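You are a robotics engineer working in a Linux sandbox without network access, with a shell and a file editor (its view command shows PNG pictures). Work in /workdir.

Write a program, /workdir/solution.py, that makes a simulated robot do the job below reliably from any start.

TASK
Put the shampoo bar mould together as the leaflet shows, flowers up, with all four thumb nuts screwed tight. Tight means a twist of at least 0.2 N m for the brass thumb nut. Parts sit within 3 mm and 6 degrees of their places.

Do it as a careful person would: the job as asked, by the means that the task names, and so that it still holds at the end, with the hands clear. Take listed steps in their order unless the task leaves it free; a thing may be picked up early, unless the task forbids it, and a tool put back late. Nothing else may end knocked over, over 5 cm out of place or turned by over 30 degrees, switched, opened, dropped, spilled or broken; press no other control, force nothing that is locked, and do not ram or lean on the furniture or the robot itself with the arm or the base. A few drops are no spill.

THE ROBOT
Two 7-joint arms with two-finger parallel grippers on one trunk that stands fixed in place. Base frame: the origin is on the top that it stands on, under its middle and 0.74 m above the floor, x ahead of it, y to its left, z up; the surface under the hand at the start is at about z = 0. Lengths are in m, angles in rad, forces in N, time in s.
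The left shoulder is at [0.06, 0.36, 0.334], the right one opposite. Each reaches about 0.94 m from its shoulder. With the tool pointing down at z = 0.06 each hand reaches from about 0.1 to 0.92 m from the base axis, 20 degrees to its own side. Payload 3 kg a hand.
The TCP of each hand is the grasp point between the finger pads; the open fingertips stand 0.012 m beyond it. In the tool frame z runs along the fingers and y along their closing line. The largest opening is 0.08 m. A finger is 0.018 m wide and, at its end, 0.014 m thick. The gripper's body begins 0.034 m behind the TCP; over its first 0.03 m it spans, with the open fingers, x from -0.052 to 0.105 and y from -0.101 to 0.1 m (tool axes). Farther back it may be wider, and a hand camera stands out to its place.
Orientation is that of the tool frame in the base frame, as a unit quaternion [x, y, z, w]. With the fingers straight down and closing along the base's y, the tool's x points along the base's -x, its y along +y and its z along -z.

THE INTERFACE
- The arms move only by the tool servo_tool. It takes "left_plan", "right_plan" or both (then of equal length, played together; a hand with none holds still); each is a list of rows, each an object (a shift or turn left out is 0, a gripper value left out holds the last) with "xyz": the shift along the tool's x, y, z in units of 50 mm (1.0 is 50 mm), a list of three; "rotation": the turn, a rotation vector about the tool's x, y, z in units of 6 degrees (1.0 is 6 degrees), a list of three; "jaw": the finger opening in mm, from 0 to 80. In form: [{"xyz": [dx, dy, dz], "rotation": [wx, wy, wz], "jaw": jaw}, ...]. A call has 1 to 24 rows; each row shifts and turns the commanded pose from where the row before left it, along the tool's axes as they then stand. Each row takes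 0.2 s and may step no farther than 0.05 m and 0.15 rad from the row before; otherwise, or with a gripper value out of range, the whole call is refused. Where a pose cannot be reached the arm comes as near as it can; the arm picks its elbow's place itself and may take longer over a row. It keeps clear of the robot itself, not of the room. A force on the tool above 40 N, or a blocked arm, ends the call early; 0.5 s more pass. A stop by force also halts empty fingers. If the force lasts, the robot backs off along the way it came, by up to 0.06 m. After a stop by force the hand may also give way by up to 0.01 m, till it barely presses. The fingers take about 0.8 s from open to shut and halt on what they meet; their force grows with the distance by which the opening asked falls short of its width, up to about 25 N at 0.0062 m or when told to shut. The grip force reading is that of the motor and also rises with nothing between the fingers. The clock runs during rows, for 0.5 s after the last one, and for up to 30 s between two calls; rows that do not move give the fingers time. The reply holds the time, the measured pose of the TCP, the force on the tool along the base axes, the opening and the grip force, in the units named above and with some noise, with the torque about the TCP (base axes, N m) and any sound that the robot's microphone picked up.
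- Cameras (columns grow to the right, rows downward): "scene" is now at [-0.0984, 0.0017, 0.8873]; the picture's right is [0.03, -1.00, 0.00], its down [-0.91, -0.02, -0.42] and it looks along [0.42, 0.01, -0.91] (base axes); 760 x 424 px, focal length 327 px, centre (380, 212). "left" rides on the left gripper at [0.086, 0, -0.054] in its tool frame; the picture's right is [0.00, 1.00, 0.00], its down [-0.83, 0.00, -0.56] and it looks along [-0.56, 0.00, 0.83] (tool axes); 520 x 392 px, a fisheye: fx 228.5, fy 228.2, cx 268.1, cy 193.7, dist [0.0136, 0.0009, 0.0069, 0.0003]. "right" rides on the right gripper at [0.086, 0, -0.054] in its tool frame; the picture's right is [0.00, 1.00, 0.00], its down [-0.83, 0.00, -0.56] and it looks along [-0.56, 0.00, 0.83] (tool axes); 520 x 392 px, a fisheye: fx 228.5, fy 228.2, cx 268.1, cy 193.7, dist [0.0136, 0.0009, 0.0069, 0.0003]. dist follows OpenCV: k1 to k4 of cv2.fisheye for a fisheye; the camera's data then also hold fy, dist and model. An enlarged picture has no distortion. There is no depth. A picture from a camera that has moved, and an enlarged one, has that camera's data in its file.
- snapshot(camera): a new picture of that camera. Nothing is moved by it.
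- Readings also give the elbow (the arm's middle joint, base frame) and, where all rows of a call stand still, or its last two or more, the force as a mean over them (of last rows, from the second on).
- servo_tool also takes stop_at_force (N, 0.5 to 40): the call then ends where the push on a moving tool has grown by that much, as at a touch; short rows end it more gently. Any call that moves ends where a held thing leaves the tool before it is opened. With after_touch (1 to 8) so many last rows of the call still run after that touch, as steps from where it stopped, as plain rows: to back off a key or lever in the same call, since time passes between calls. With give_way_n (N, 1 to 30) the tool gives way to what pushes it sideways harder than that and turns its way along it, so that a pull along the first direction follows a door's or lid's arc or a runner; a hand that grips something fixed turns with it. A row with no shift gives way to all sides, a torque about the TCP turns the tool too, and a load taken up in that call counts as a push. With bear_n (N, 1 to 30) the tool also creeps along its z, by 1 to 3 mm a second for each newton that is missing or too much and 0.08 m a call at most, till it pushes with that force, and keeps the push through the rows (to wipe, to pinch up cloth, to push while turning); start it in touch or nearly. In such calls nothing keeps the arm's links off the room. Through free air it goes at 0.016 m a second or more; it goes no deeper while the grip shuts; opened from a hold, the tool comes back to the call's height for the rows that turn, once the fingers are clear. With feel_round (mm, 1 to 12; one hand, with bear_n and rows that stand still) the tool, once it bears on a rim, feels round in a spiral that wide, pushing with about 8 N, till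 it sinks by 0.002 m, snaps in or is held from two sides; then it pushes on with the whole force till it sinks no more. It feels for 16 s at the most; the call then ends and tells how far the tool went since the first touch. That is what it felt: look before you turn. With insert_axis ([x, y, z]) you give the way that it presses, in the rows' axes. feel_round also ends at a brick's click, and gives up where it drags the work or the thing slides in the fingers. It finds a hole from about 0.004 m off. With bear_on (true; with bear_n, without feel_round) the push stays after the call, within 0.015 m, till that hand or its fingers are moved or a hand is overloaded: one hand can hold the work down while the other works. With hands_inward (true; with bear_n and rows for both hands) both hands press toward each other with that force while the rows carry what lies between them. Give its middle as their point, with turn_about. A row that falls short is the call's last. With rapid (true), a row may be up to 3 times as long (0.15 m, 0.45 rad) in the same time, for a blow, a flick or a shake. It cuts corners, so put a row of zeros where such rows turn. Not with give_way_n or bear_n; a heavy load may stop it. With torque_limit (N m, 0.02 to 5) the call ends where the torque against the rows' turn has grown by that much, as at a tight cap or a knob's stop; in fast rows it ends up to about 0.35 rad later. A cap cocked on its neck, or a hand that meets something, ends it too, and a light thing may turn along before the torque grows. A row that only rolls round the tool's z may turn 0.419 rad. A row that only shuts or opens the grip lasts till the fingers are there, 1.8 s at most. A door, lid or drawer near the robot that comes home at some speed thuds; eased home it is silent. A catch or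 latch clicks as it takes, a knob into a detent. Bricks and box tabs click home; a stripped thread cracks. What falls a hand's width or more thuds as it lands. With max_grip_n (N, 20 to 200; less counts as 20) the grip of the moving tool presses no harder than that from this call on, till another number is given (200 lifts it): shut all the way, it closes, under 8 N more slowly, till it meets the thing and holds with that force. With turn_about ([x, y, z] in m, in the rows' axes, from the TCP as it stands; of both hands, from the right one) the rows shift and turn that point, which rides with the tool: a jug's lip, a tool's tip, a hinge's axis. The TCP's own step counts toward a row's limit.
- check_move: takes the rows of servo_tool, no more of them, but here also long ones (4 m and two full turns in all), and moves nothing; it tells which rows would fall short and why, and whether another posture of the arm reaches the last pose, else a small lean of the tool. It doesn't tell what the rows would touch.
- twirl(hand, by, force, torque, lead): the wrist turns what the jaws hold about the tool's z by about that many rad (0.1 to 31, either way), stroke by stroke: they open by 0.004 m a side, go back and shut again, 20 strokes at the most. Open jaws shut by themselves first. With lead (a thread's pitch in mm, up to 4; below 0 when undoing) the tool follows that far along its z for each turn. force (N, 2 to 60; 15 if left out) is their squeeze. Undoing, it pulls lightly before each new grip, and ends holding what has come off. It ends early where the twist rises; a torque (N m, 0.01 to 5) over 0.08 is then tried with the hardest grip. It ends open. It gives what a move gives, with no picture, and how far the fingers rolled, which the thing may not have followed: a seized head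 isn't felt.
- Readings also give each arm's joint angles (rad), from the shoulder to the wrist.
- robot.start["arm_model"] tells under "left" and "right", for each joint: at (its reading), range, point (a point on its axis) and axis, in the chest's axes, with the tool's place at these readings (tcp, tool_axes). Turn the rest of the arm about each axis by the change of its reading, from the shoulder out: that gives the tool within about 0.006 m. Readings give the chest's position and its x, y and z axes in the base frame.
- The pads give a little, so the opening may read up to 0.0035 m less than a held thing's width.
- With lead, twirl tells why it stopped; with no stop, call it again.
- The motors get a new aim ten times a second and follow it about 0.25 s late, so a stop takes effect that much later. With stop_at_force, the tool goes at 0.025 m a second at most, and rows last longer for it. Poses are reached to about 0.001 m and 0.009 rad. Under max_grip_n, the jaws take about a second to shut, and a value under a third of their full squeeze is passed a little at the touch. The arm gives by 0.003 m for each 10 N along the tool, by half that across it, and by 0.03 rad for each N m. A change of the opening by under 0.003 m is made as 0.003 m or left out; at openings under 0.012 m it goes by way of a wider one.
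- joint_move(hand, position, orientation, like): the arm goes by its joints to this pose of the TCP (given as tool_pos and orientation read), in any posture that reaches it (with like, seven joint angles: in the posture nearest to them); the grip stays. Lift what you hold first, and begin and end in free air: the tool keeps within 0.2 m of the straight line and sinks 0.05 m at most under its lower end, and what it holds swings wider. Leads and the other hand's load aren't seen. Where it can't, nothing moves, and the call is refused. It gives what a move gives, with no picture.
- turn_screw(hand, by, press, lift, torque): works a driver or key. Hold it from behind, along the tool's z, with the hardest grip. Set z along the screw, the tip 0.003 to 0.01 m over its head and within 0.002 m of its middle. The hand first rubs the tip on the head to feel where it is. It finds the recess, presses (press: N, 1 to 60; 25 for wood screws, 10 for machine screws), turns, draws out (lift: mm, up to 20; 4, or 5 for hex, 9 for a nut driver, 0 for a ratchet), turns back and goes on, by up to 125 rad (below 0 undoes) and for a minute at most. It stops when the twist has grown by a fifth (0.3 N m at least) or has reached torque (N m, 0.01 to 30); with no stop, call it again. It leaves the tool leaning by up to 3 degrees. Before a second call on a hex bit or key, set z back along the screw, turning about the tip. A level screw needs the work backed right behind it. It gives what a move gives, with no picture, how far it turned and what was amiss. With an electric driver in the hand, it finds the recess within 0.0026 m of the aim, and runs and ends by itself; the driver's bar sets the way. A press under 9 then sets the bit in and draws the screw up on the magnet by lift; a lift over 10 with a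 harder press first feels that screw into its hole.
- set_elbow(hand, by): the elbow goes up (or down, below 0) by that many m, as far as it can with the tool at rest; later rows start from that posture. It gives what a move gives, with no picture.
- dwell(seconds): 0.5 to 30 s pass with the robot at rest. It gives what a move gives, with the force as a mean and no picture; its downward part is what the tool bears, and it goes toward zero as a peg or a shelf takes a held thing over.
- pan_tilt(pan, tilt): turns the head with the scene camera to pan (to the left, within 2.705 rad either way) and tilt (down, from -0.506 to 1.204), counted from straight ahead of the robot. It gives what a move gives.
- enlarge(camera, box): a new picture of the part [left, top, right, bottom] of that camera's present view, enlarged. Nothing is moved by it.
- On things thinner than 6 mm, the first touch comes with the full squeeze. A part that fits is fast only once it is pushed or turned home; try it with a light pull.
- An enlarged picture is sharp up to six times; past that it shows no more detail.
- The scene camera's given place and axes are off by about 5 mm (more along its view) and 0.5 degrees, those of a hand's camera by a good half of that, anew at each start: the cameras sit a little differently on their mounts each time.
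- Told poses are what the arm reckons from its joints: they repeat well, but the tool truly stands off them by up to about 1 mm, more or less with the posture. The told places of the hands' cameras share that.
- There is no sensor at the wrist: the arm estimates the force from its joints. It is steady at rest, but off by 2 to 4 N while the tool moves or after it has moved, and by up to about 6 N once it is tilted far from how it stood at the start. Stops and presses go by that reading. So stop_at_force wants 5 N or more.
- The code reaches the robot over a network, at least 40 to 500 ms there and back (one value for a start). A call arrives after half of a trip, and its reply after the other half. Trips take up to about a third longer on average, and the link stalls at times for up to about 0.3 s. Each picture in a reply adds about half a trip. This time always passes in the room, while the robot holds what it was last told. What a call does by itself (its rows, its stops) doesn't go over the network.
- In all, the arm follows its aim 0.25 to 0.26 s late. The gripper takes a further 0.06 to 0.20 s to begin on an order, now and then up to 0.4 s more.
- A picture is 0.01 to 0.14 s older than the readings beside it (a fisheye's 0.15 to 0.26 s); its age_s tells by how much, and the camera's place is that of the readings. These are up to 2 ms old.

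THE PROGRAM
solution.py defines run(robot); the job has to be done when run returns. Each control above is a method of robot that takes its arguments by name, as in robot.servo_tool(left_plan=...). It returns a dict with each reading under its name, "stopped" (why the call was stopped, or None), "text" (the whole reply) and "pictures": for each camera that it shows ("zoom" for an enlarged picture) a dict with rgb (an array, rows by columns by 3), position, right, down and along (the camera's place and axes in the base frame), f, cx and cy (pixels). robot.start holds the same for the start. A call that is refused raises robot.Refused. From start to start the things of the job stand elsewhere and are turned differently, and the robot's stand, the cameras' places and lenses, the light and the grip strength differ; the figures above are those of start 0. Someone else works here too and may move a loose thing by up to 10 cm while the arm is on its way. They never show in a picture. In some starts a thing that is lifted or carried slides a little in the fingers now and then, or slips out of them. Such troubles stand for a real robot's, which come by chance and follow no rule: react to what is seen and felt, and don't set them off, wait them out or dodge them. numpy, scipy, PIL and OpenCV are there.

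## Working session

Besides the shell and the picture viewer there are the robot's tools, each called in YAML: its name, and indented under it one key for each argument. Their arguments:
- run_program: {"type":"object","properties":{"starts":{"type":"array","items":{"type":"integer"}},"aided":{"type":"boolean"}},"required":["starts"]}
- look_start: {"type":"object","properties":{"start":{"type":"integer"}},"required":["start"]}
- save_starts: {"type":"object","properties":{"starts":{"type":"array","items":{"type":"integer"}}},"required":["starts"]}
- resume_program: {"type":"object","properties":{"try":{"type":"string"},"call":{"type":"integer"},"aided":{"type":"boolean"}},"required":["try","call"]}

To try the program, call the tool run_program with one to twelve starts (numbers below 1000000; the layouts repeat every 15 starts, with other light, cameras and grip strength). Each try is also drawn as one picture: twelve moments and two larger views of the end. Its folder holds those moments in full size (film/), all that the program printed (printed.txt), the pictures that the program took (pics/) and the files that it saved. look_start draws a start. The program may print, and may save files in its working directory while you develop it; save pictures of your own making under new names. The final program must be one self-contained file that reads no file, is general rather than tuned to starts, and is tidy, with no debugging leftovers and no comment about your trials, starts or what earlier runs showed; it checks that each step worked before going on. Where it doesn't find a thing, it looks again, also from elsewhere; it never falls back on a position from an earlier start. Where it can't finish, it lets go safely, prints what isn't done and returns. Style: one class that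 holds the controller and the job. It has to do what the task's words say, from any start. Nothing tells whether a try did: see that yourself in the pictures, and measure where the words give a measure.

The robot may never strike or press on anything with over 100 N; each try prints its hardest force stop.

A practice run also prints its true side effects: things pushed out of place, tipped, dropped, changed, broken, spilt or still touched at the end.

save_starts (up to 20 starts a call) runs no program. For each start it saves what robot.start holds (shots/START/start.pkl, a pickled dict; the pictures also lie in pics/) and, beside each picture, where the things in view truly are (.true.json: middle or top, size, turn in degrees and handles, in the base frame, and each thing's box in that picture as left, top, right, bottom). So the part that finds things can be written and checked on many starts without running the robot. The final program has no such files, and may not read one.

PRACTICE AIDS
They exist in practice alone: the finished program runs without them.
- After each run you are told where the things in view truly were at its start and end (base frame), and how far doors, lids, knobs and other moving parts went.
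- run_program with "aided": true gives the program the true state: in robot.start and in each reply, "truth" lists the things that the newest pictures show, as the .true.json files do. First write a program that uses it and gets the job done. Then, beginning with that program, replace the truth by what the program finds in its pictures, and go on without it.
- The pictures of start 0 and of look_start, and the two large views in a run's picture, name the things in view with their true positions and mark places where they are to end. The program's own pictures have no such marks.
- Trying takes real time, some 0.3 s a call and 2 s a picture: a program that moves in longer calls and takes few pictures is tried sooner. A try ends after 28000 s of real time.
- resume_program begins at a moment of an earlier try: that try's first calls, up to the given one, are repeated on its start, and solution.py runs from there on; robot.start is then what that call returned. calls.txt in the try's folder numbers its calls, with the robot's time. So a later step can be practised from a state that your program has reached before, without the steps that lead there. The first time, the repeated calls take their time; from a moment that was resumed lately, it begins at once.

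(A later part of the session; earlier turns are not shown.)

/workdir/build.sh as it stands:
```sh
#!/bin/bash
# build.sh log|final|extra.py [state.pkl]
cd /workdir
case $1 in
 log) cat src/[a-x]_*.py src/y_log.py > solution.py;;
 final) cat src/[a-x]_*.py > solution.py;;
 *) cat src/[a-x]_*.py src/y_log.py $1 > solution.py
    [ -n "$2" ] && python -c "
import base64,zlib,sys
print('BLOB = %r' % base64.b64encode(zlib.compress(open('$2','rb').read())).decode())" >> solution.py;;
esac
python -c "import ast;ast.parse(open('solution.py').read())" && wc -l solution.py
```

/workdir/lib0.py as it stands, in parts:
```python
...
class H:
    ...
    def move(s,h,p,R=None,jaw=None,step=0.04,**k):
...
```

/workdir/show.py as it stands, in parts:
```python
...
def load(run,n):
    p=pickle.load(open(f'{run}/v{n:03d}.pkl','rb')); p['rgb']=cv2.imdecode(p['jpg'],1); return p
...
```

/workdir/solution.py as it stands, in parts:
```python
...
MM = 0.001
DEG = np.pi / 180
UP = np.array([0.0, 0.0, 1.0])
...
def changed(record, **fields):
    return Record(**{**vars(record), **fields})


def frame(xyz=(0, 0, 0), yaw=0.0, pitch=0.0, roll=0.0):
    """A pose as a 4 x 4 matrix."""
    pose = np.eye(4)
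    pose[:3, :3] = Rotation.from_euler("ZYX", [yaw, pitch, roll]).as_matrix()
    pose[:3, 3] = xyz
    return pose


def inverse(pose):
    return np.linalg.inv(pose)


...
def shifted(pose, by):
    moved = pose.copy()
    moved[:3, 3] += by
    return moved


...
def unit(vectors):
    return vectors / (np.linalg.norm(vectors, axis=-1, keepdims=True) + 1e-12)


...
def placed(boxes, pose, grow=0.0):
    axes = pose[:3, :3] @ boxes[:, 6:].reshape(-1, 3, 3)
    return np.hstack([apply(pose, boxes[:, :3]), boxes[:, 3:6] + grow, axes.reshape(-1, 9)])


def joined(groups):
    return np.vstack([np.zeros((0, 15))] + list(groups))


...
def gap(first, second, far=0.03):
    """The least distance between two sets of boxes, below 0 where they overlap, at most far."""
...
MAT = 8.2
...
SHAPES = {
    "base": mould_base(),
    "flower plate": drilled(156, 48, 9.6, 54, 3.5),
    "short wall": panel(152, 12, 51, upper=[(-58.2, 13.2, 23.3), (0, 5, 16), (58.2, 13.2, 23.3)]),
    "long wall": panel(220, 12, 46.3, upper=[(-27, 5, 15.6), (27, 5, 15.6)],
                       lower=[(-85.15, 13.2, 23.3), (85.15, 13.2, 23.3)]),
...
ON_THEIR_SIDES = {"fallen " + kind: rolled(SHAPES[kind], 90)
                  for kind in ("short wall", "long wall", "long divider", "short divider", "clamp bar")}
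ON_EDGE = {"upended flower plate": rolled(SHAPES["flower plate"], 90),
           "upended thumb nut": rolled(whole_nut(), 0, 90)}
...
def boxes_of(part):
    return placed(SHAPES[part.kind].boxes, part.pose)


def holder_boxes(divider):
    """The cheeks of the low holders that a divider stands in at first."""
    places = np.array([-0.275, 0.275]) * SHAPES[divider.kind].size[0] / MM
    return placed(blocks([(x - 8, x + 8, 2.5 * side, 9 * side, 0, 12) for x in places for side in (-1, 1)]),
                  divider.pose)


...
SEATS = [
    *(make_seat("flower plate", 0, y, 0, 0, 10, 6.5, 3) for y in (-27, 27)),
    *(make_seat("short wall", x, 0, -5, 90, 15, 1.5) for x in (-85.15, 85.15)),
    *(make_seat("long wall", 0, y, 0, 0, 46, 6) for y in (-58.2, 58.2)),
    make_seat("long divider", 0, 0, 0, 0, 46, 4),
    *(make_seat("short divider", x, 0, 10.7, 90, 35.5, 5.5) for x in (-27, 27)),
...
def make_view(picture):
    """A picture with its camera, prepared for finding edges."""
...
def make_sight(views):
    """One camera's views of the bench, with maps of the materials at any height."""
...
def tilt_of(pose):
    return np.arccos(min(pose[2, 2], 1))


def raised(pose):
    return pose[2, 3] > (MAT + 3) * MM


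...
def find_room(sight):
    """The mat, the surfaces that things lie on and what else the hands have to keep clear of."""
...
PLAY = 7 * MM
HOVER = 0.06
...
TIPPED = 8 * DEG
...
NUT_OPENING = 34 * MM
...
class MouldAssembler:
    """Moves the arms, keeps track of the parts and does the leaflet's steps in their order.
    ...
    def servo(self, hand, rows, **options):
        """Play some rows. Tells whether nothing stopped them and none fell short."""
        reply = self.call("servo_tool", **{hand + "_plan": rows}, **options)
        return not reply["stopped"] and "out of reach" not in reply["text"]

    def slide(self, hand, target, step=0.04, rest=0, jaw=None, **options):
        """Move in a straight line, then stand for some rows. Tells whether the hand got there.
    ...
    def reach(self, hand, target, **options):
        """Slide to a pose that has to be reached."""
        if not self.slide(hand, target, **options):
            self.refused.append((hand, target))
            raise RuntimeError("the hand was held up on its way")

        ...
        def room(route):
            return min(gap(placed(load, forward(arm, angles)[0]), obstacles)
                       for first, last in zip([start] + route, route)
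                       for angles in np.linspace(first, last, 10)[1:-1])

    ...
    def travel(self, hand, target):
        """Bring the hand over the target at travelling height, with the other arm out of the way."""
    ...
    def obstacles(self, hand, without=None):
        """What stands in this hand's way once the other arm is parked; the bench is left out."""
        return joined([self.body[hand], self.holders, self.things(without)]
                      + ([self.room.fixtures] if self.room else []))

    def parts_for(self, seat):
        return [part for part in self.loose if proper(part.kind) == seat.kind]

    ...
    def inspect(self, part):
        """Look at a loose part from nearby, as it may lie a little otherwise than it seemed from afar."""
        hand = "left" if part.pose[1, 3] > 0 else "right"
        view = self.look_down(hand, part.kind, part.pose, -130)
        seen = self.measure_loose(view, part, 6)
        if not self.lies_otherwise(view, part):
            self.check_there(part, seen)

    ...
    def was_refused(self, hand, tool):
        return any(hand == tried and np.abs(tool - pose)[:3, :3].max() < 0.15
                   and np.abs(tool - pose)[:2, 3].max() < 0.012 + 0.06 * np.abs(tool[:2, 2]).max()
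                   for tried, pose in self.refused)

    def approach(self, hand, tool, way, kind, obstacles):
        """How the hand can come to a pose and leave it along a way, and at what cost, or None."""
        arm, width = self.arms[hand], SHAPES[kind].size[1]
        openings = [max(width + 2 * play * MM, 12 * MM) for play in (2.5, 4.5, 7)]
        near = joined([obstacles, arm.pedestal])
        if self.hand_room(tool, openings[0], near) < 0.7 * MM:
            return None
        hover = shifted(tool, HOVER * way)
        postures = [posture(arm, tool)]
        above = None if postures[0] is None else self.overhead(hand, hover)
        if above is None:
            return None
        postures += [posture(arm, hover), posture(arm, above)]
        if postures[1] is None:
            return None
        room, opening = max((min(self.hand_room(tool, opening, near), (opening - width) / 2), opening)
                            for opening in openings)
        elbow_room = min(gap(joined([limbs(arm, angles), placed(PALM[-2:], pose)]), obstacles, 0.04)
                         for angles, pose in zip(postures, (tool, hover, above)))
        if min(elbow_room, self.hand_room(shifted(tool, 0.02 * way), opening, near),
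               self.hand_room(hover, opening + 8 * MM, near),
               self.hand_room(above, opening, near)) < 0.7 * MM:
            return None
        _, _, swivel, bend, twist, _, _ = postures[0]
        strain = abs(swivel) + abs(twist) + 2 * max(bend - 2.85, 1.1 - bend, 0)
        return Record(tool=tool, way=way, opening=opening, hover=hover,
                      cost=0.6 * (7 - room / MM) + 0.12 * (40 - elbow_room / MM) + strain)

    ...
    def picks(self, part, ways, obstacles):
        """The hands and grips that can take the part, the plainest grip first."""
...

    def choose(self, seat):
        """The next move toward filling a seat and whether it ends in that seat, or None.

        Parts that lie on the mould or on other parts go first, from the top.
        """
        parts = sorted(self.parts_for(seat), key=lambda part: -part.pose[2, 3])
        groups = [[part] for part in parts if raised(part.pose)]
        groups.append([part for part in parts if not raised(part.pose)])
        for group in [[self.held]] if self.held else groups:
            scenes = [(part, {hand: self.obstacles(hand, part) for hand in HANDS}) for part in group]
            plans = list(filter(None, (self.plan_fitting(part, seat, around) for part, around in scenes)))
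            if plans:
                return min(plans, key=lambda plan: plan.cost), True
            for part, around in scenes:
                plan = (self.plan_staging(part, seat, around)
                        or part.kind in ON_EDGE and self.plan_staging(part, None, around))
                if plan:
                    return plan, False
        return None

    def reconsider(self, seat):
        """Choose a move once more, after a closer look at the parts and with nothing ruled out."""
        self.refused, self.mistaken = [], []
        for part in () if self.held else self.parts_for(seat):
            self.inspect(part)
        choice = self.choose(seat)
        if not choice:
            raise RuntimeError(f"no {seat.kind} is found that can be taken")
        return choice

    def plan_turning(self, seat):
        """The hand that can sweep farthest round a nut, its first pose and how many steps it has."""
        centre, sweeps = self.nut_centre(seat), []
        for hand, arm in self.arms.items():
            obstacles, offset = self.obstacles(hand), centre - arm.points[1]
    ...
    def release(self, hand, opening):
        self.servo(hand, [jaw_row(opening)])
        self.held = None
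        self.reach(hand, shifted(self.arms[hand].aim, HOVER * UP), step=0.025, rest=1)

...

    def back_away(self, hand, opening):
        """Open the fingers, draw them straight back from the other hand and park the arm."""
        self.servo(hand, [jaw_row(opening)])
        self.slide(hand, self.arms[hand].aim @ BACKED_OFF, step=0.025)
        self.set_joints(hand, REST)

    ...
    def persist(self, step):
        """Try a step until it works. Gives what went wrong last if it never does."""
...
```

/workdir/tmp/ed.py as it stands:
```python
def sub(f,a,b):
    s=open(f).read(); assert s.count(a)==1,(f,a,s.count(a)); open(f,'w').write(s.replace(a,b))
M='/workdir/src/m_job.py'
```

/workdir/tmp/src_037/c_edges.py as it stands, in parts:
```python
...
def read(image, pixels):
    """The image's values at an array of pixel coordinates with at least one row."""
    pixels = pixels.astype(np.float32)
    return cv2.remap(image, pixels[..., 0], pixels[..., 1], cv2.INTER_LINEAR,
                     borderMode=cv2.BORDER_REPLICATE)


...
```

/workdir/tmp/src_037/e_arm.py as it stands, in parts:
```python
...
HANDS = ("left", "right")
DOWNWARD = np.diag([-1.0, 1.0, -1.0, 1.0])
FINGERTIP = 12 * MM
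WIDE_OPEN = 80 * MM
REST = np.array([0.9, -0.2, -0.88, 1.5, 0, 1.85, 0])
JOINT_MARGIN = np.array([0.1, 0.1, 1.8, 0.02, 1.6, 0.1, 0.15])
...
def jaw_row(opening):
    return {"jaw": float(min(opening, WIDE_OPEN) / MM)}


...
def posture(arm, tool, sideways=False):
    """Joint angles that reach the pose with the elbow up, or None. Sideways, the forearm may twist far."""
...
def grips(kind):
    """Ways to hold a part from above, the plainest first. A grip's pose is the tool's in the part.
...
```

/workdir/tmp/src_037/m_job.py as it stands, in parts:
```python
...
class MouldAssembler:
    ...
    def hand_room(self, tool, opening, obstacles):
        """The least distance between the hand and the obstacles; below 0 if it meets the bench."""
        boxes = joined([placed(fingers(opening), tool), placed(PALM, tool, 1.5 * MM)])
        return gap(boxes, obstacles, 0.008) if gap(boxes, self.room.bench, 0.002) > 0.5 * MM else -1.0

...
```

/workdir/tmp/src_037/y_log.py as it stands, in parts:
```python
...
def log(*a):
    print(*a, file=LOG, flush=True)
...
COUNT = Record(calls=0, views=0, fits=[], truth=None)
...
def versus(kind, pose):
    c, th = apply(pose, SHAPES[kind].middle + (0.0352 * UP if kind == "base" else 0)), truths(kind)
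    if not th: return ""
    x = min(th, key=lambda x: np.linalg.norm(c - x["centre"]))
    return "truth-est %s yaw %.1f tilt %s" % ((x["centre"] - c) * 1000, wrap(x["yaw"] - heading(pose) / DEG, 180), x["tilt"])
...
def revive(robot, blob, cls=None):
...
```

View /workdir/tmp/m.png

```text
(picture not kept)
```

```bash
cd /workdir && sed -n 197,362p solution.py
```

```text
def shape(size, edges, limits):
    size = np.array(size) * MM
    return Record(size=size, middle=size * UP / 2, edges=np.vstack(edges), boxes=blocks(limits))


def panel(length, thickness, height, upper=(), lower=(), ears=(0, 0), bevel=1.5):
    """A wall or divider with notches (middle, width, depth) and ears (length, height)."""
    def notched(notches, level, way):
        points = []
        for middle, width, depth in sorted(notches, reverse=way < 0):
            first, last = middle - way * width / 2, middle + way * width / 2
            points += [(first - way * bevel, level), (first, level + way * bevel),
                       (first, level + way * depth), (last, level + way * depth),
                       (last, level + way * bevel), (last + way * bevel, level)]
        return points

    end, body, shoulder = length / 2, length / 2 - ears[0], height - ears[1]
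    side = [(body, 0), (body, shoulder), (end, shoulder)] if ears[0] else [(end, 0)]
    outline = (notched(lower, 0, 1) + side + [(end, height)] + notched(upper, height, -1)
               + [(-end, height)] + [(-x, z) for x, z in side[::-1]])
    cuts = sorted({-end, -body, body, end} | {middle + way * width / 2 for way in (-1, 1)
                                              for middle, width, _ in (*upper, *lower)})
    limits = []
    for first, last in zip(cuts, cuts[1:]):
        cut = [sum(depth for middle, width, depth in notches
                   if abs(first + last - 2 * middle) < width) for notches in (lower, upper)]
        low = shoulder if abs(first + last) > 2 * body else cut[0]
        limits.append((first, last, -thickness / 2, thickness / 2, low, height - cut[1]))
    return shape((length, thickness, height), [prism(outline, thickness)], limits)


def slab(length, width, height):
    outline = [(-length / 2, 0), (length / 2, 0), (length / 2, height), (-length / 2, height)]
    return prism(outline, width), (-length / 2, length / 2, -width / 2, width / 2, 0, height)


def drilled(length, width, height, hole_at, radius):
    edges, limits = slab(length, width, height)
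    holes = [rim((x, 0, z), radius, -1, 6, 50, face) for x in (-hole_at, hole_at)
             for z, face in ((0, -1), (height, 1))]
    return shape((length, width, height), [edges] + holes, [limits])


def mould_base():
    edges, limits = slab(236, 190, BOARD)
    rods = [post(x, y, 3, BOARD + 6, ROD_TOP - 3) for x, y in RODS]
    posts = [(x - 2, x + 2, y - 2, y + 2, BOARD, top)
             for places, top in ((RODS, ROD_TOP), (PINS, BOARD + 10)) for x, y in places]
    return shape((236, 190, BOARD), [edges] + rods, [limits] + posts)


def disc(radius, low, high):
    """Box limits that fill a round body."""
    return [(-x * radius, x * radius, -y * radius, y * radius, low, high)
            for x, y in ((0.94, 0.36), (0.71, 0.71), (0.36, 0.94))]


def thumb_nut(low, high, collar=()):
    """A nut seen from above, whose head lies between these heights."""
    rims = [rim((0, 0, high), 11.25, 1, 8, 50), rim((0, 0, 14), 3.3, -1, 8, 50), *collar]
    return shape((26, 26, 14), rims, disc(11.25, low, high) + disc(6.5, 0, 14))


def whole_nut():
    """A nut as it looks from any side."""
    ends = [rim((0, 0, z), radius, side, 3, 50, face) for z, radius, side, face in
            ((14, 11.7, 1, 1), (14, 3.3, -1, 1), (4, 11.7, 1, -1), (0, 6.5, 1, -1), (0, 3.3, -1, -1))]
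    return shape((24, 24, 14), ends + [post(0, 0, 12, 4, 14), post(0, 0, 6.5, 0, 4)],
                 disc(12, 4, 14) + disc(6.5, 0, 4) + [(-12, 12, -2, 2, 4, 14)])


def rolled(form, roll, pitch=0):
    """A shape turned over by some degrees, with the pose that its upright frame has in the new one."""
    turn = frame(roll=roll * DEG, pitch=pitch * DEG)
    size = np.abs(apply(turn, form.size))
    upright = shifted(turn, size * UP / 2 - apply(turn, form.middle))
    vectors = form.edges[:, :18].reshape(-1, 6, 3) @ turn[:3, :3].T
    vectors[:, 0] += upright[:3, 3]
    return Record(size=size, middle=size * UP / 2, boxes=placed(form.boxes, upright), upright=upright,
                  edges=np.column_stack([vectors.reshape(-1, 18), form.edges[:, 18]]))


SHAPES = {
    "base": mould_base(),
    "flower plate": drilled(156, 48, 9.6, 54, 3.5),
    "short wall": panel(152, 12, 51, upper=[(-58.2, 13.2, 23.3), (0, 5, 16), (58.2, 13.2, 23.3)]),
    "long wall": panel(220, 12, 46.3, upper=[(-27, 5, 15.6), (27, 5, 15.6)],
                       lower=[(-85.15, 13.2, 23.3), (85.15, 13.2, 23.3)]),
    "long divider": panel(182, 4, 45.8, upper=[(-27, 5, 18.5), (27, 5, 18.5)], ears=(12.7, 15.1)),
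    "short divider": panel(128, 4, 35, lower=[(0, 5, 17.5)], ears=(12.8, 14.4)),
    "clamp bar": drilled(176, 20, 12, 76.2, 3.75),
    "thumb nut": thumb_nut(4, 14),
    "leaflet": panel(423.5, 1, 300),
    "mat": panel(320, 800, MAT),
}
ON_THEIR_SIDES = {"fallen " + kind: rolled(SHAPES[kind], 90)
                  for kind in ("short wall", "long wall", "long divider", "short divider", "clamp bar")}
ON_EDGE = {"upended flower plate": rolled(SHAPES["flower plate"], 90),
           "upended thumb nut": rolled(whole_nut(), 0, 90)}
UPSIDE_DOWN = {"fallen flower plate": rolled(SHAPES["flower plate"], 180),
               "fallen thumb nut": changed(thumb_nut(0, 10.5, [rim((0, 0, 14), 6.5, 1, 3, 50)]),
                                           upright=rolled(SHAPES["thumb nut"], 180).upright)}
SHAPES.update(ON_THEIR_SIDES | ON_EDGE | UPSIDE_DOWN)
DOUBLES = [("flower plate", "fallen flower plate"), ("thumb nut", "fallen thumb nut", "upended thumb nut")]


def proper(kind):
    return kind.removeprefix("fallen ").removeprefix("upended ")


def fallen(kind):
    return kind != proper(kind)


def doubles(kind):
    """The ways of lying that look like this one from afar. A part on its side may lie either way round."""
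    others = [name for family in DOUBLES if kind in family for name in family if name != kind]
    return [kind] if kind in ON_THEIR_SIDES else others


def turned(kind, pose):
    """The poses at this place that a part's outline on the bench doesn't tell apart."""
    turns = 8 if kind == "upended thumb nut" else 2 if kind in ON_THEIR_SIDES else 1
    return [pose @ frame(yaw=2 * np.pi * turn / turns) for turn in range(turns)]


def boxes_of(part):
    return placed(SHAPES[part.kind].boxes, part.pose)


def holder_boxes(divider):
    """The cheeks of the low holders that a divider stands in at first."""
    places = np.array([-0.275, 0.275]) * SHAPES[divider.kind].size[0] / MM
    return placed(blocks([(x - 8, x + 8, 2.5 * side, 9 * side, 0, 12) for x in places for side in (-1, 1)]),
                  divider.pose)


def on_mat(pose):
    """The pose laid level on the mat."""
    return frame([*pose[:2, 3], MAT * MM], heading(pose))


def grounded(form, pose):
    """The pose raised or lowered until the shape's lowest corner is at height 0."""
    return shifted(pose, -corners(placed(form.boxes, pose))[..., 2].min() * UP)


def stands(kind, lying, as_it_is):
    """How a part may be set down at a spot: level, or leaning so that it settles flat by itself.

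    A flat part may lean as it lay before. One on edge leans toward its underside, or stays as it is.
    """
    form = SHAPES[kind]
    if kind in ON_EDGE and not as_it_is:
        turn = np.r_[0, 0, 0, turn_between(form.upright, np.eye(4))]
        return [grounded(form, nudged(np.eye(4), share * turn, np.eye(3), form.middle))
                for share in ((1, 0.8, 0.6) if "nut" in kind else (0.27,))]
    tipped = form.size[2] < form.size[1] and tilt_of(lying) > TIPPED
    return [np.eye(4)] + [grounded(form, inverse(on_mat(lying)) @ lying)] * int(tipped)


def at_rest(kind, pose):
    """A part as it comes to lie once it is let go at this pose on the mat."""
    if kind in ON_EDGE and tilt_of(pose) > 10 * DEG:
        kind, pose = proper(kind), pose @ SHAPES[kind].upright
    return Record(kind=kind, pose=on_mat(pose))
```

```bash
cd /workdir && export PYTHONPATH=$PYTHONPATH:.:tmp OMP_NUM_THREADS=1; ls -ld --time-style=full-iso runs/037_start*/film.png runs/037_start207/solution.py | cut -c30-; sed -n 813,830p solution.py; python - <<'EOF'
from ed import *
sub(M,'''    def approach(self, hand, tool, way, kind, obstacles):
        """How the hand can come to a pose and leave it along a way, and at what cost, or None."""
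        arm, width = self.arms[hand], SHAPES[kind].size[1]
''','''    def approach(self, hand, tool, way, kind, obstacles):
        """How the hand can come to a pose and leave it along a way, and at what cost, or None.

        The fingers open round a part of this kind, if one is given.
        """
        arm, width = self.arms[hand], SHAPES[kind].size[1] if kind else 0
''')
sub(M,'''    def choose(self, seat):
''','''    def plan_shove(self, part):
        """The shortest push on its end that slides a part on the mat to where it can be gripped, or None."""
        size, mat = SHAPES[part.kind].size, self.room.mat
        for length, turn, hand in itertools.product((0.045, 0.07, 0.1), (0, np.pi), HANDS):
            around, facing = self.obstacles(hand, part), part.pose @ frame(yaw=turn)
            path = [changed(part, pose=shifted(part.pose, way * facing[:3, 0]))
                    for way in np.linspace(0, length, 5)]
            behind = facing @ frame([-size[0] / 2 - FINGER_WIDTH / 2 - PLAY, 0, min(size[2] / 3, 4 * MM)])
            tool = behind @ DOWNWARD @ frame([0, 0, -FINGERTIP])
            start, end = (self.approach(hand, shifted(tool, way * facing[:3, 0]), UP, None, around)
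                          for way in (0, length + PLAY))
            on_the_mat = all(np.all(np.abs((inverse(mat.pose) @ lying.pose)[:2, 3]) < mat.half - size[0] / 4)
                             for lying in path)
            if (start and end and on_the_mat and not self.was_refused(hand, tool)
                    and gap(joined(map(boxes_of, path)), around) > min(gap(boxes_of(part), around), MM) - MM
                    and next(self.picks(path[-1], grips(part.kind), dict.fromkeys(HANDS, around)), None)):
                return Record(hand=hand, part=part, start=start, end=end, goal=path[-1].pose)
        return None

    def choose(self, seat):
''')
sub(M,'''        """Choose a move once more, after a closer look at the parts and with nothing ruled out."""
''','''        """Choose a move once more, after a closer look at the parts and with nothing ruled out.

        If the fingers still have no room at any of them, one is pushed clear.
        """
''')
sub(M,'''        choice = self.choose(seat)
        if not choice:
            raise''','''        choice = self.choose(seat)
        if not choice and not self.held:
            level = [part for part in self.parts_for(seat) if tilt_of(part.pose) < TIPPED / 4]
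            plan = next(filter(None, (self.plan_shove(part) for part in level if not raised(part.pose))), None)
            if plan:
                self.shove(plan)
                choice = self.choose(seat)
        if not choice:
            raise''')
sub(M,'''    def back_away(self, hand, opening):
''','''    def shove(self, plan):
        """Push a part along with the shut fingers, and look where it has got to."""
        hand = plan.hand
        self.travel(hand, plan.start.hover)
        self.servo(hand, [jaw_row(0)])
        self.reach(hand, plan.start.hover)
        self.reach(hand, plan.start.tool, step=0.005, stop_at_force=8)
        self.slide(hand, plan.end.tool, step=0.005, stop_at_force=10)
        self.reach(hand, shifted(self.arms[hand].aim, PLAY * unit((plan.start.tool - plan.end.tool)[:3, 3])))
        self.release(hand, 0)
        plan.part.pose = plan.goal
        self.servo(hand, [jaw_row(WIDE_OPEN)])
        self.inspect(plan.part)

    def back_away(self, hand, opening):
''')
sub('/workdir/src/e_arm.py','FINGERTIP = 12 * MM\n','FINGERTIP = 12 * MM\nFINGER_WIDTH = 18 * MM\n')
EOF
./build.sh final
cat > tmp/t214.py <<'EOF'
import pickle, json, cv2, numpy as np, time, glob
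from solution import *
np.set_printoptions(precision=1, suppress=True, linewidth=200)
def six(T): return np.r_[T[:3, 3] * 1000, np.degrees(Rotation.from_matrix(T[:3, :3]).as_euler("ZYX"))]
R='runs/037_start214/pics/'
def pic(n):
    f=glob.glob(R+'%03d_*.png'%n)[0]; d=json.load(open(f[:-4]+'.json')); d['rgb']=cv2.imread(f)[...,::-1].copy(); return d
robot=Record(start=pickle.load(open('shots/4/start.pkl','rb')))
job=MouldAssembler(robot)
sight=make_sight([make_view(pic(n)) for n in (29,30,31,32)])
job.room=find_room(sight); print('mat',six(job.room.mat.pose),job.room.mat.half)
job.base=frame([.325,.096,MAT*MM],163*DEG); job.fitted=4; job.working='left'
P=lambda k,x,y,a,z=MAT*MM: Record(kind=k,pose=frame([x,y,z],a*DEG))
job.loose=[P('fallen long wall',.368,.3,180),P('fallen long wall',.368,.357,180),P('short divider',.428,-.205,0),P('short divider',.428,-.252,0),P('clamp bar',.329,.499,-166),P('clamp bar',.308,-.15,90),P('long divider',.493,.11,90),P('thumb nut',.071,.043,0,0),P('thumb nut',.262,-.105,0),P('thumb nut',.058,-.233,0,0),P('thumb nut',.199,-.169,0,0.002)]
job.holders=joined(holder_boxes(p) for p in job.loose if 'divider' in p.kind)
seat=SEATS[4]
t=time.time(); print('choose',job.choose(seat),time.time()-t)
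for part in job.loose[:2]:
    t=time.time(); plan=job.plan_shove(part); print('shove',time.time()-t, plan and (plan.hand,six(plan.start.tool),six(plan.end.tool),six(plan.goal)))
    if plan:
        keep=part.pose; part.pose=plan.goal
        t=time.time(); c=job.choose(seat); print('   then',time.time()-t, c and (c[1],c[0].hand,six(c[0].part.pose),c[0].grip.offset,c[0].grip.plain,six(c[0].goal),c[0].pick.opening))
        part.pose=keep
EOF
python tmp/t214.py
```

```text
353 1970-01-01 00:00:00.000000000 +0000 runs/037_start207/film.png
900 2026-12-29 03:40:02.549599552 +0000 runs/037_start207/solution.py
371 1970-01-01 00:00:00.000000000 +0000 runs/037_start208/film.png
194 1970-01-01 00:00:00.000000000 +0000 runs/037_start209/film.png
431 1970-01-01 00:00:00.000000000 +0000 runs/037_start210/film.png
363 1970-01-01 00:00:00.000000000 +0000 runs/037_start211/film.png
208 1970-01-01 00:00:00.000000000 +0000 runs/037_start212/film.png
473 1970-01-01 00:00:00.000000000 +0000 runs/037_start213/film.png
748 1970-01-01 00:00:00.000000000 +0000 runs/037_start214/film.png
379 1970-01-01 00:00:00.000000000 +0000 runs/037_start215/film.png
924 1970-01-01 00:00:00.000000000 +0000 runs/037_start216/film.png
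423 1970-01-01 00:00:00.000000000 +0000 runs/037_start217/film.png
994 1970-01-01 00:00:00.000000000 +0000 runs/037_start218/film.png
def find_room(sight):
    """The mat, the surfaces that things lie on and what else the hands have to keep clear of."""
    patch, cloth = find_patch(sight, "mat", MAT), find_patch(sight, "cloth", 50)
    pad, sheet = SHAPES["mat"], SHAPES["leaflet"]
    mat = patch and fit(sight.views, [(pad, np.eye(4))], patch.pose, spread(6, 0.1, 0.05, 0.5))
    if not mat or mat.support < 0.25:
        raise RuntimeError("the mat isn't seen")
    mat = Record(pose=frame(mat.pose[:3, 3] * [1, 1, 0], heading(mat.pose)), half=pad.size[:2] / 2)
    behind = mat.pose @ frame([mat.half[0] + 6 * MM, 0, 0], 90 * DEG, 0, 30 * DEG)
    leaflet = placed(sheet.boxes, fit(sight.views, [(sheet, np.eye(4))], behind,
                                      spread(8, 0.1, 0.2, 1)).pose, MM)
    back, end = mat.half / MM
    fences = blocks([(back + 210, 800, -800, 800, 0, 1000), (-800, 800, end + 175, end + 400, 0, 130),
                     (-800, 800, -end - 245, -end - 400, 0, 1000)])
    table = blocks([(-500, 1000, -1000, 1000, -50, 0)])
    return Record(mat=mat, bench=joined([placed(pad.boxes, mat.pose), table]), leaflet=leaflet,
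                  fixtures=joined([leaflet, placed(fences, mat.pose)] + ([cloth.boxes] if cloth else [])))

2063 solution.py
mat [373.7 110.5  -0.   -0.2   0.    0. ] [0.2 0.4]
choose None 0.8483202457427979
shove 0.06714892387390137 None
shove 3.744656562805176 None
```

```bash
cd /workdir && export PYTHONPATH=$PYTHONPATH:.:tmp OMP_NUM_THREADS=1; sed '/^seat=SEATS/,$d' tmp/t214.py > tmp/t214b.py; cat >> tmp/t214b.py <<'EOF'
self=job
print(job.room.mat.half*1000)
for part in job.loose[:2]:
    size, mat = SHAPES[part.kind].size, self.room.mat
    for length, turn, hand in itertools.product((0.045, 0.07, 0.1), (0, np.pi), ('left',)):
        around, facing = self.obstacles(hand, part), part.pose @ frame(yaw=turn)
        path = [changed(part, pose=shifted(part.pose, way * facing[:3, 0])) for way in np.linspace(0, length, 5)]
        behind = facing @ frame([-size[0] / 2 - FINGER_WIDTH / 2 - PLAY, 0, min(size[2] / 3, 4 * MM)])
        tool = behind @ DOWNWARD @ frame([0, 0, -FINGERTIP])
        start, end = (self.approach(hand, shifted(tool, way * facing[:3, 0]), UP, None, around) for way in (0, length + PLAY))
        on = all(np.all(np.abs((inverse(mat.pose) @ lying.pose)[:2, 3]) < mat.half - size[0] / 4) for lying in path)
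        print(six(part.pose)[:2], length, turn, six(tool)[:3], bool(start), bool(end), on, 'room %.1f'%(1000*self.hand_room(tool,0.012,around)), posture(self.arms[hand],tool) is not None, 'gap %.1f'%(1000*gap(joined(map(boxes_of, path)), around)), len(list(itertools.islice(self.picks(path[-1], grips(part.kind), dict.fromkeys(HANDS, around)),5))))
EOF
python tmp/t214b.py
```

```text
mat [373.7 110.5  -0.   -0.2   0.    0. ] [0.2 0.4]
[160. 400.]
[368. 300.] 0.045 0 [494.  300.   24.2] False True True room -26.5 True gap 10.7 0
[368. 300.] 0.045 3.141592653589793 [242.  300.   24.2] False False True room -4.1 False gap 10.7 5
[368. 300.] 0.07 0 [494.  300.   24.2] False True True room -26.5 True gap 10.7 0
[368. 300.] 0.07 3.141592653589793 [242.  300.   24.2] False False True room -4.1 False gap -5.0 5
[368. 300.] 0.1 0 [494.  300.   24.2] False True False room -26.5 True gap 10.7 0
[368. 300.] 0.1 3.141592653589793 [242.  300.   24.2] False False True room -4.1 False gap -9.3 5
[368. 357.] 0.045 0 [494.  357.   24.2] True True True room 8.0 True gap 10.7 0
[368. 357.] 0.045 3.141592653589793 [242.  357.   24.2] False False True room 8.0 False gap 10.7 5
[368. 357.] 0.07 0 [494.  357.   24.2] True True True room 8.0 True gap 10.7 0
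[368. 357.] 0.07 3.141592653589793 [242.  357.   24.2] False False True room 8.0 False gap 10.6 5
[368. 357.] 0.1 0 [494.  357.   24.2] True True False room 8.0 True gap 10.7 0
[368. 357.] 0.1 3.141592653589793 [242.  357.   24.2] False False True room 8.0 False gap 10.6 5
```

```bash
cd /workdir && export PYTHONPATH=$PYTHONPATH:.:tmp OMP_NUM_THREADS=1; rm -rf src && cp -r tmp/src_037 src; python - <<'EOF'
from ed import *
sub(M,'''    def approach(self, hand, tool, way, kind, obstacles):
        """How the hand can come to a pose and leave it along a way, and at what cost, or None."""
        arm, width = self.arms[hand], SHAPES[kind].size[1]
''','''    def approach(self, hand, tool, way, kind, obstacles):
        """How the hand can come to a pose and leave it along a way, and at what cost, or None.

        The fingers open round a part of this kind, if one is given.
        """
        arm, width = self.arms[hand], SHAPES[kind].size[1] if kind else 0
''')
sub(M,'''    def choose(self, seat):
''','''    def plan_shoves(self, part):
        """The pushes on its ends that slide a part along the mat without its meeting anything."""
        if raised(part.pose) or tilt_of(part.pose) > TIPPED / 4:
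            return
        size, mat = SHAPES[part.kind].size, self.room.mat
        behind = [-(size[0] + FINGER_WIDTH) / 2 - PLAY, 0, min(size[2] / 3, 4 * MM) + FINGERTIP]
        for length, end, turn, hand in itertools.product((0.05, 0.08), (0, np.pi), (0, np.pi), HANDS):
            around, facing = self.obstacles(hand, part), part.pose @ frame(yaw=end)
            way, tool = facing[:3, 0], facing @ frame(behind, turn) @ DOWNWARD
            path = [shifted(part.pose, done * way) for done in np.linspace(0, length, 5)]
            rooms = [gap(placed(SHAPES[part.kind].boxes, pose), around, MM) for pose in path]
            margin = min((mat.half - np.abs(inverse(mat.pose) @ pose)[:2, 3]).min() for pose in path)
            first, last = (self.approach(hand, shifted(tool, done * way), UP, None, around)
                           for done in (0, length + PLAY))
            if first and last and min(rooms) > rooms[0] - MM and margin > size[0] / 4:
                yield Record(hand=hand, part=part, way=way, first=first, last=last, goal=path[-1])

    def choose(self, seat):
''')
sub(M,'''    def reconsider(self, seat):
''','''    def make_room(self, seat):
        """Shove a part for the seat, or one beside it, if that opens a move. Gives that move or None."""
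        wanted = joined(boxes_of(part) for part in self.parts_for(seat))
        for part in [part for part in self.loose if gap(boxes_of(part), wanted) < 0.025]:
            lay = part.pose
            for plan in list(self.plan_shoves(part)):
                part.pose = plan.goal
                if self.choose(seat):
                    self.shove(plan)
                    return self.choose(seat)
            part.pose = lay
        return None

    def reconsider(self, seat):
''')
sub(M,'''        choice = self.choose(seat)
        if not choice:
            raise''','''        choice = self.choose(seat) or not self.held and self.make_room(seat)
        if not choice:
            raise''')
sub(M,'''    def back_away(self, hand, opening):
''','''    def shove(self, plan):
        """Push a part along with the shut fingers, and look where it has got to."""
        hand = plan.hand
        self.travel(hand, plan.first.hover)
        self.servo(hand, [jaw_row(0)])
        self.reach(hand, plan.first.hover)
        self.reach(hand, plan.first.tool, step=0.005, stop_at_force=8)
        self.slide(hand, plan.last.tool, step=0.005, stop_at_force=10)
        self.reach(hand, shifted(self.arms[hand].aim, -PLAY * plan.way))
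        self.reach(hand, shifted(self.arms[hand].aim, HOVER * UP), step=0.025)
        self.servo(hand, [jaw_row(NUT_OPENING)])
        self.inspect(plan.part)

    def back_away(self, hand, opening):
''')
sub('/workdir/src/e_arm.py','FINGERTIP = 12 * MM\n','FINGERTIP = 12 * MM\nFINGER_WIDTH = 18 * MM\n')
EOF
./build.sh final; sed -n 91,118p solution.py
sed '/^seat=SEATS/,$d' tmp/t214.py > tmp/t214b.py; cat >> tmp/t214b.py <<'EOF'
seat=SEATS[4]
for part in job.loose[:2]:
    for plan in list(job.plan_shoves(part)):
        print('shove',(plan.hand,six(plan.first.tool),six(plan.last.tool)[:3],six(plan.goal)[:2]))
        keep=part.pose; part.pose=plan.goal
        t=time.time(); c=job.choose(seat); print('   then %.1f'%(time.time()-t), c and (c[1],c[0].hand,six(c[0].part.pose),c[0].grip.offset,c[0].grip.plain,six(c[0].goal),c[0].pick.opening))
        part.pose=keep
job.shove=lambda plan: print('SHOVE',six(plan.goal))
print(bool(job.make_room(seat)))
job.loose=job.loose[2:]; print(job.make_room(seat))
EOF
python tmp/t214b.py
```

```text
2064 solution.py
def joined(groups):
    return np.vstack([np.zeros((0, 15))] + list(groups))


def corners(boxes):
    signs = np.array(list(itertools.product((-1, 1), repeat=3)))
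    offsets = np.einsum("bij,bkj->bki", boxes[:, 6:].reshape(-1, 3, 3), signs * boxes[:, None, 3:6])
    return boxes[:, None, :3] + offsets


def gap(first, second, far=0.03):
    """The least distance between two sets of boxes, below 0 where they overlap, at most far."""
    extent = [np.einsum("bij,bj->bi", np.abs(b[:, 6:].reshape(-1, 3, 3)), b[:, 3:6])
              for b in (first, second)]
    apart = np.abs(first[:, None, :3] - second[None, :, :3]) - extent[0][:, None] - extent[1][None]
    rows, columns = np.nonzero(apart.max(2) < far)
    if not len(rows):
        return far
    first, second = first[rows], second[columns]
    a, b = (boxes[:, 6:].reshape(-1, 3, 3).transpose(0, 2, 1) for boxes in (first, second))
    across = np.cross(a[:, :, None], b[:, None]).reshape(-1, 9, 3)
    across = np.where(np.linalg.norm(across, axis=2, keepdims=True) > 1e-4, unit(across), a[:, :1])
    axes = np.concatenate([a, b, across], axis=1)
    distance = np.abs(np.einsum("pki,pi->pk", axes, first[:, :3] - second[:, :3]))
    for sides, boxes in ((a, first), (b, second)):
        distance -= np.einsum("pkj,pj->pk", np.abs(axes @ sides.transpose(0, 2, 1)), boxes[:, 3:6])
    return min(far, distance.max(1).min())

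mat [373.7 110.5  -0.   -0.2   0.    0. ] [0.2 0.4]
shove ('left', array([494. , 300. ,  24.2, 180. ,   0. , 180. ]), array([437. , 300. ,  24.2]), array([318., 300.]))
   then 1.4 (False, 'right', array([318. , 300. ,   8.2, 180. ,   0. ,   0. ]), np.float64(0.11), False, array([394.2, 270.5,   8.2,  -0.2,   0. ,   0. ]), np.float64(0.0603))
shove ('right', array([494. , 300. ,  24.2, 180. ,   0. , 180. ]), array([437. , 300. ,  24.2]), array([318., 300.]))
   then 1.3 (False, 'right', array([318. , 300. ,   8.2, 180. ,   0. ,   0. ]), np.float64(0.11), False, array([394.2, 270.5,   8.2,  -0.2,   0. ,   0. ]), np.float64(0.0603))
shove ('left', array([494. , 300. ,  24.2, 180. ,   0. , 180. ]), array([407. , 300. ,  24.2]), array([288., 300.]))
Traceback (most recent call last):
  File "/workdir/tmp/t214b.py", line 21, in <module>
    t=time.time(); c=job.choose(seat); print('   then %.1f'%(time.time()-t), c and (c[1],c[0].hand,six(c[0].part.pose),c[0].grip.offset,c[0].grip.plain,six(c[0].goal),c[0].pick.opening))
                                                                                                                                                            ^^^^^^^^^
AttributeError: 'types.SimpleNamespace' object has no attribute 'goal'
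```

```bash
cd /workdir && export PYTHONPATH=$PYTHONPATH:.:tmp OMP_NUM_THREADS=1; python - <<'EOF'
from ed import *
sub(M,'itertools.product((0.05, 0.08), (0, np.pi), (0, np.pi), HANDS)','itertools.product((0.09, 0.05), (0, np.pi), (0, np.pi), HANDS)')
s=open('tmp/t214b.py').read().replace("six(c[0].goal),c[0].pick.opening","hasattr(c[0],'goal') and six(c[0].goal),six(c[0].pick.tool)")
open('tmp/t214b.py','w').write(s)
EOF
./build.sh final; python tmp/t214b.py
```

```text
2064 solution.py
mat [373.7 110.5  -0.   -0.2   0.    0. ] [0.2 0.4]
shove ('left', array([494. , 300. ,  24.2, 180. ,   0. , 180. ]), array([397. , 300. ,  24.2]), array([278., 300.]))
   then 0.1 (True, 'left', array([368. , 357. ,   8.2, 180. ,   0. ,   0. ]), -0.042, True, False, array([410. , 357. ,  22.7,  -0. ,   0. , 180. ]))
shove ('right', array([494. , 300. ,  24.2, 180. ,   0. , 180. ]), array([397. , 300. ,  24.2]), array([278., 300.]))
   then 0.1 (True, 'left', array([368. , 357. ,   8.2, 180. ,   0. ,   0. ]), -0.042, True, False, array([410. , 357. ,  22.7,  -0. ,   0. , 180. ]))
shove ('left', array([494. , 300. ,  24.2, 180. ,   0. , 180. ]), array([437. , 300. ,  24.2]), array([318., 300.]))
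   then 1.3 (False, 'right', array([318. , 300. ,   8.2, 180. ,   0. ,   0. ]), np.float64(0.11), False, array([394.2, 270.5,   8.2,  -0.2,   0. ,   0. ]), array([210.5, 300. ,  29.3,  -0. ,  12. , 180. ]))
shove ('right', array([494. , 300. ,  24.2, 180. ,   0. , 180. ]), array([437. , 300. ,  24.2]), array([318., 300.]))
   then 1.3 (False, 'right', array([318. , 300. ,   8.2, 180. ,   0. ,   0. ]), np.float64(0.11), False, array([394.2, 270.5,   8.2,  -0.2,   0. ,   0. ]), array([210.5, 300. ,  29.3,  -0. ,  12. , 180. ]))
shove ('left', array([494. , 357. ,  24.2,  -0. ,   0. , 180. ]), array([397. , 357. ,  24.2]), array([278., 357.]))
   then 0.1 (True, 'left', array([368. , 300. ,   8.2, 180. ,   0. ,   0. ]), -0.042, True, False, array([410. , 300. ,  22.7,  -0. ,   0. , 180. ]))
shove ('left', array([494. , 357. ,  24.2, 180. ,   0. , 180. ]), array([397. , 357. ,  24.2]), array([278., 357.]))
   then 0.1 (True, 'left', array([368. , 300. ,   8.2, 180. ,   0. ,   0. ]), -0.042, True, False, array([410. , 300. ,  22.7,  -0. ,   0. , 180. ]))
shove ('left', array([494. , 357. ,  24.2,  -0. ,   0. , 180. ]), array([437. , 357. ,  24.2]), array([318., 357.]))
   then 1.9 (False, 'right', array([368. , 300. ,   8.2, 180. ,   0. ,   0. ]), np.float64(-0.08600000000000001), True, array([394.2, 270.5,   8.2,  -0.2,   0. ,   0. ]), array([454. , 300. ,  22.7, 180. ,   0. , 180. ]))
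shove ('left', array([494. , 357. ,  24.2, 180. ,   0. , 180. ]), array([437. , 357. ,  24.2]), array([318., 357.]))
   then 1.9 (False, 'right', array([368. , 300. ,   8.2, 180. ,   0. ,   0. ]), np.float64(-0.08600000000000001), True, array([394.2, 270.5,   8.2,  -0.2,   0. ,   0. ]), array([454. , 300. ,  22.7, 180. ,   0. , 180. ]))
SHOVE [278.  300.    8.2 180.    0.    0. ]
True
None
```

save_starts:
  starts: [214]

```text
shots/214: start.pkl, pics/000_scene.true.json, pics/000_right.true.json, pics/000_left.true.json
```

```bash
cd /workdir && export PYTHONPATH=$PYTHONPATH:.:tmp OMP_NUM_THREADS=1; ./build.sh final; cp solution.py tmp/solution_038.py; rm -rf tmp/src_038; cp -r src tmp/src_038; python - <<'EOF'
import pickle
from solution import *
job=MouldAssembler(Record(start=pickle.load(open('shots/214/start.pkl','rb'))))
STATE = "arms body head_error working held room base holders vacated loose fitted refused mistaken effort".split()
job.fitted=4; job.working='left'
pickle.dump({k:getattr(job,k) for k in STATE},open('tmp/s214.pkl','wb'))
EOF
cat > tmp/x214.py <<'EOF'

MAX_MISHAPS = 5
class Shoving(Logged):
    def survey(self, sight, *a):
        super().survey(sight, ON_THEIR_SIDES | ON_EDGE)
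    def shove(self, plan):
        log("SHOVE", plan.hand, six(plan.first.tool), six(plan.goal)); print("shove at call", COUNT.calls, six(plan.goal))
        super().shove(plan)
        log("SHOVED", six(plan.part.pose), versus(plan.part.kind, plan.part.pose)); print("shoved", six(plan.part.pose), versus(plan.part.kind, plan.part.pose))
def main(robot):
    job = revive(robot, BLOB, Shoving)
    def work():
        steps = job.steps()
        for name, step in [steps[0]] + steps[5:7] + [("clear", job.clear_away)]:
            trouble = job.persist(step)
            print(name, trouble)
            if trouble: break
    return job, work
EOF
./build.sh tmp/x214.py tmp/s214.pkl; python -c "
import solution as S, pickle, zlib, base64
print(pickle.loads(zlib.decompress(base64.b64decode(S.BLOB))).keys())
j=S.MouldAssembler.__new__(S.MouldAssembler); print([n for n,_ in j.steps()][:8])"; rm -f log.txt
```

```text
2064 solution.py
2218 solution.py
dict_keys(['arms', 'body', 'head_error', 'working', 'held', 'room', 'base', 'holders', 'vacated', 'loose', 'fitted', 'refused', 'mistaken', 'effort'])
['find the parts', 'fit a flower plate', 'fit a flower plate', 'fit a short wall', 'fit a short wall', 'fit a long wall', 'fit a long wall', 'fit a long divider']
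```

resume_program:
  try: "037_start214"
  call: 141
  aided: true

```text
start 214: the program ran to its end; ended at 403 s after 101 calls; force stops 0; side effects: none; picture: runs/039_start214/film.png
truly, at the start (base frame, m): mould base middle [0.325, 0.096, 0.053], turned 163.0 degrees; flower plate middle [0.428, -0.07, 0.013], turned 0.0 degrees; short wall middle [0.368, 0.372, 0.034], turned 0.0 degrees; long wall middle [0.368, 0.28, 0.031], turned 0.0 degrees; short divider middle [0.428, -0.205, 0.026], turned 0.0 degrees; clamp bar middle [0.329, 0.499, 0.014], turned -166.0 degrees; flower plate middle [0.473, -0.157, 0.013], turned -5.0 degrees; short wall middle [0.368, 0.418, 0.034], turned 0.0 degrees; long wall middle [0.368, 0.326, 0.031], turned 0.0 degrees; short divider middle [0.428, -0.252, 0.026], turned 0.0 degrees; clamp bar middle [0.308, -0.15, 0.014], turned -90.0 degrees; long divider middle [0.493, 0.11, 0.031], turned -90.0 degrees; brass thumb nut middle [0.071, 0.043, 0.007], turned 13.0 degrees; brass thumb nut middle [0.262, -0.105, 0.015], turned -40.0 degrees; brass thumb nut middle [0.058, -0.233, 0.007], turned 116.0 degrees; brass thumb nut middle [0.199, -0.169, 0.01], turned 154.0 degrees
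truly, at the end (base frame, m): mould base middle [0.325, 0.096, 0.053], turned 163.0 degrees; flower plate middle [0.317, 0.07, 0.033], turned -17.0 degrees; short wall middle [0.244, 0.12, 0.049], turned 73.0 degrees; long wall middle [0.342, 0.151, 0.051], turned 163.0 degrees; short divider middle [0.428, -0.205, 0.026], turned 0.0 degrees; clamp bar middle [0.329, 0.499, 0.014], turned -166.0 degrees; flower plate middle [0.333, 0.122, 0.033], turned -17.0 degrees; short wall middle [0.407, 0.072, 0.049], turned -107.0 degrees; long wall middle [0.309, 0.04, 0.051], turned -17.0 degrees; short divider middle [0.428, -0.252, 0.026], turned 0.0 degrees; clamp bar middle [0.308, -0.15, 0.014], turned -90.0 degrees; long divider middle [0.493, 0.11, 0.031], turned -90.0 degrees; brass thumb nut middle [0.071, 0.043, 0.007], turned 13.0 degrees; brass thumb nut middle [0.262, -0.105, 0.015], turned -40.0 degrees; brass thumb nut middle [0.058, -0.233, 0.007], turned 116.0 degrees; brass thumb nut middle [0.199, -0.169, 0.01], turned 154.0 degrees
find the parts None
shove at call 29 [ 279.   299.8    7.8 -179.3    0.3    0.2]
shoved [ 279.2  299.2    8.3 -178.9    0.3    0.5] truth-est [-1.2 -0.2 -0.3] yaw -0.1 tilt 90
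fit a long wall None
fit a long wall None
clear None
fitted 6 calls 101 views 31 time 403.1
```

```bash
cd /workdir && ./build.sh final; grep -v "fit#\|proud" runs/038_start214/log.txt | cut -c1-200 | head -170
```

```text
2064 solution.py
grep: runs/038_start214/log.txt: No such file or directory
```

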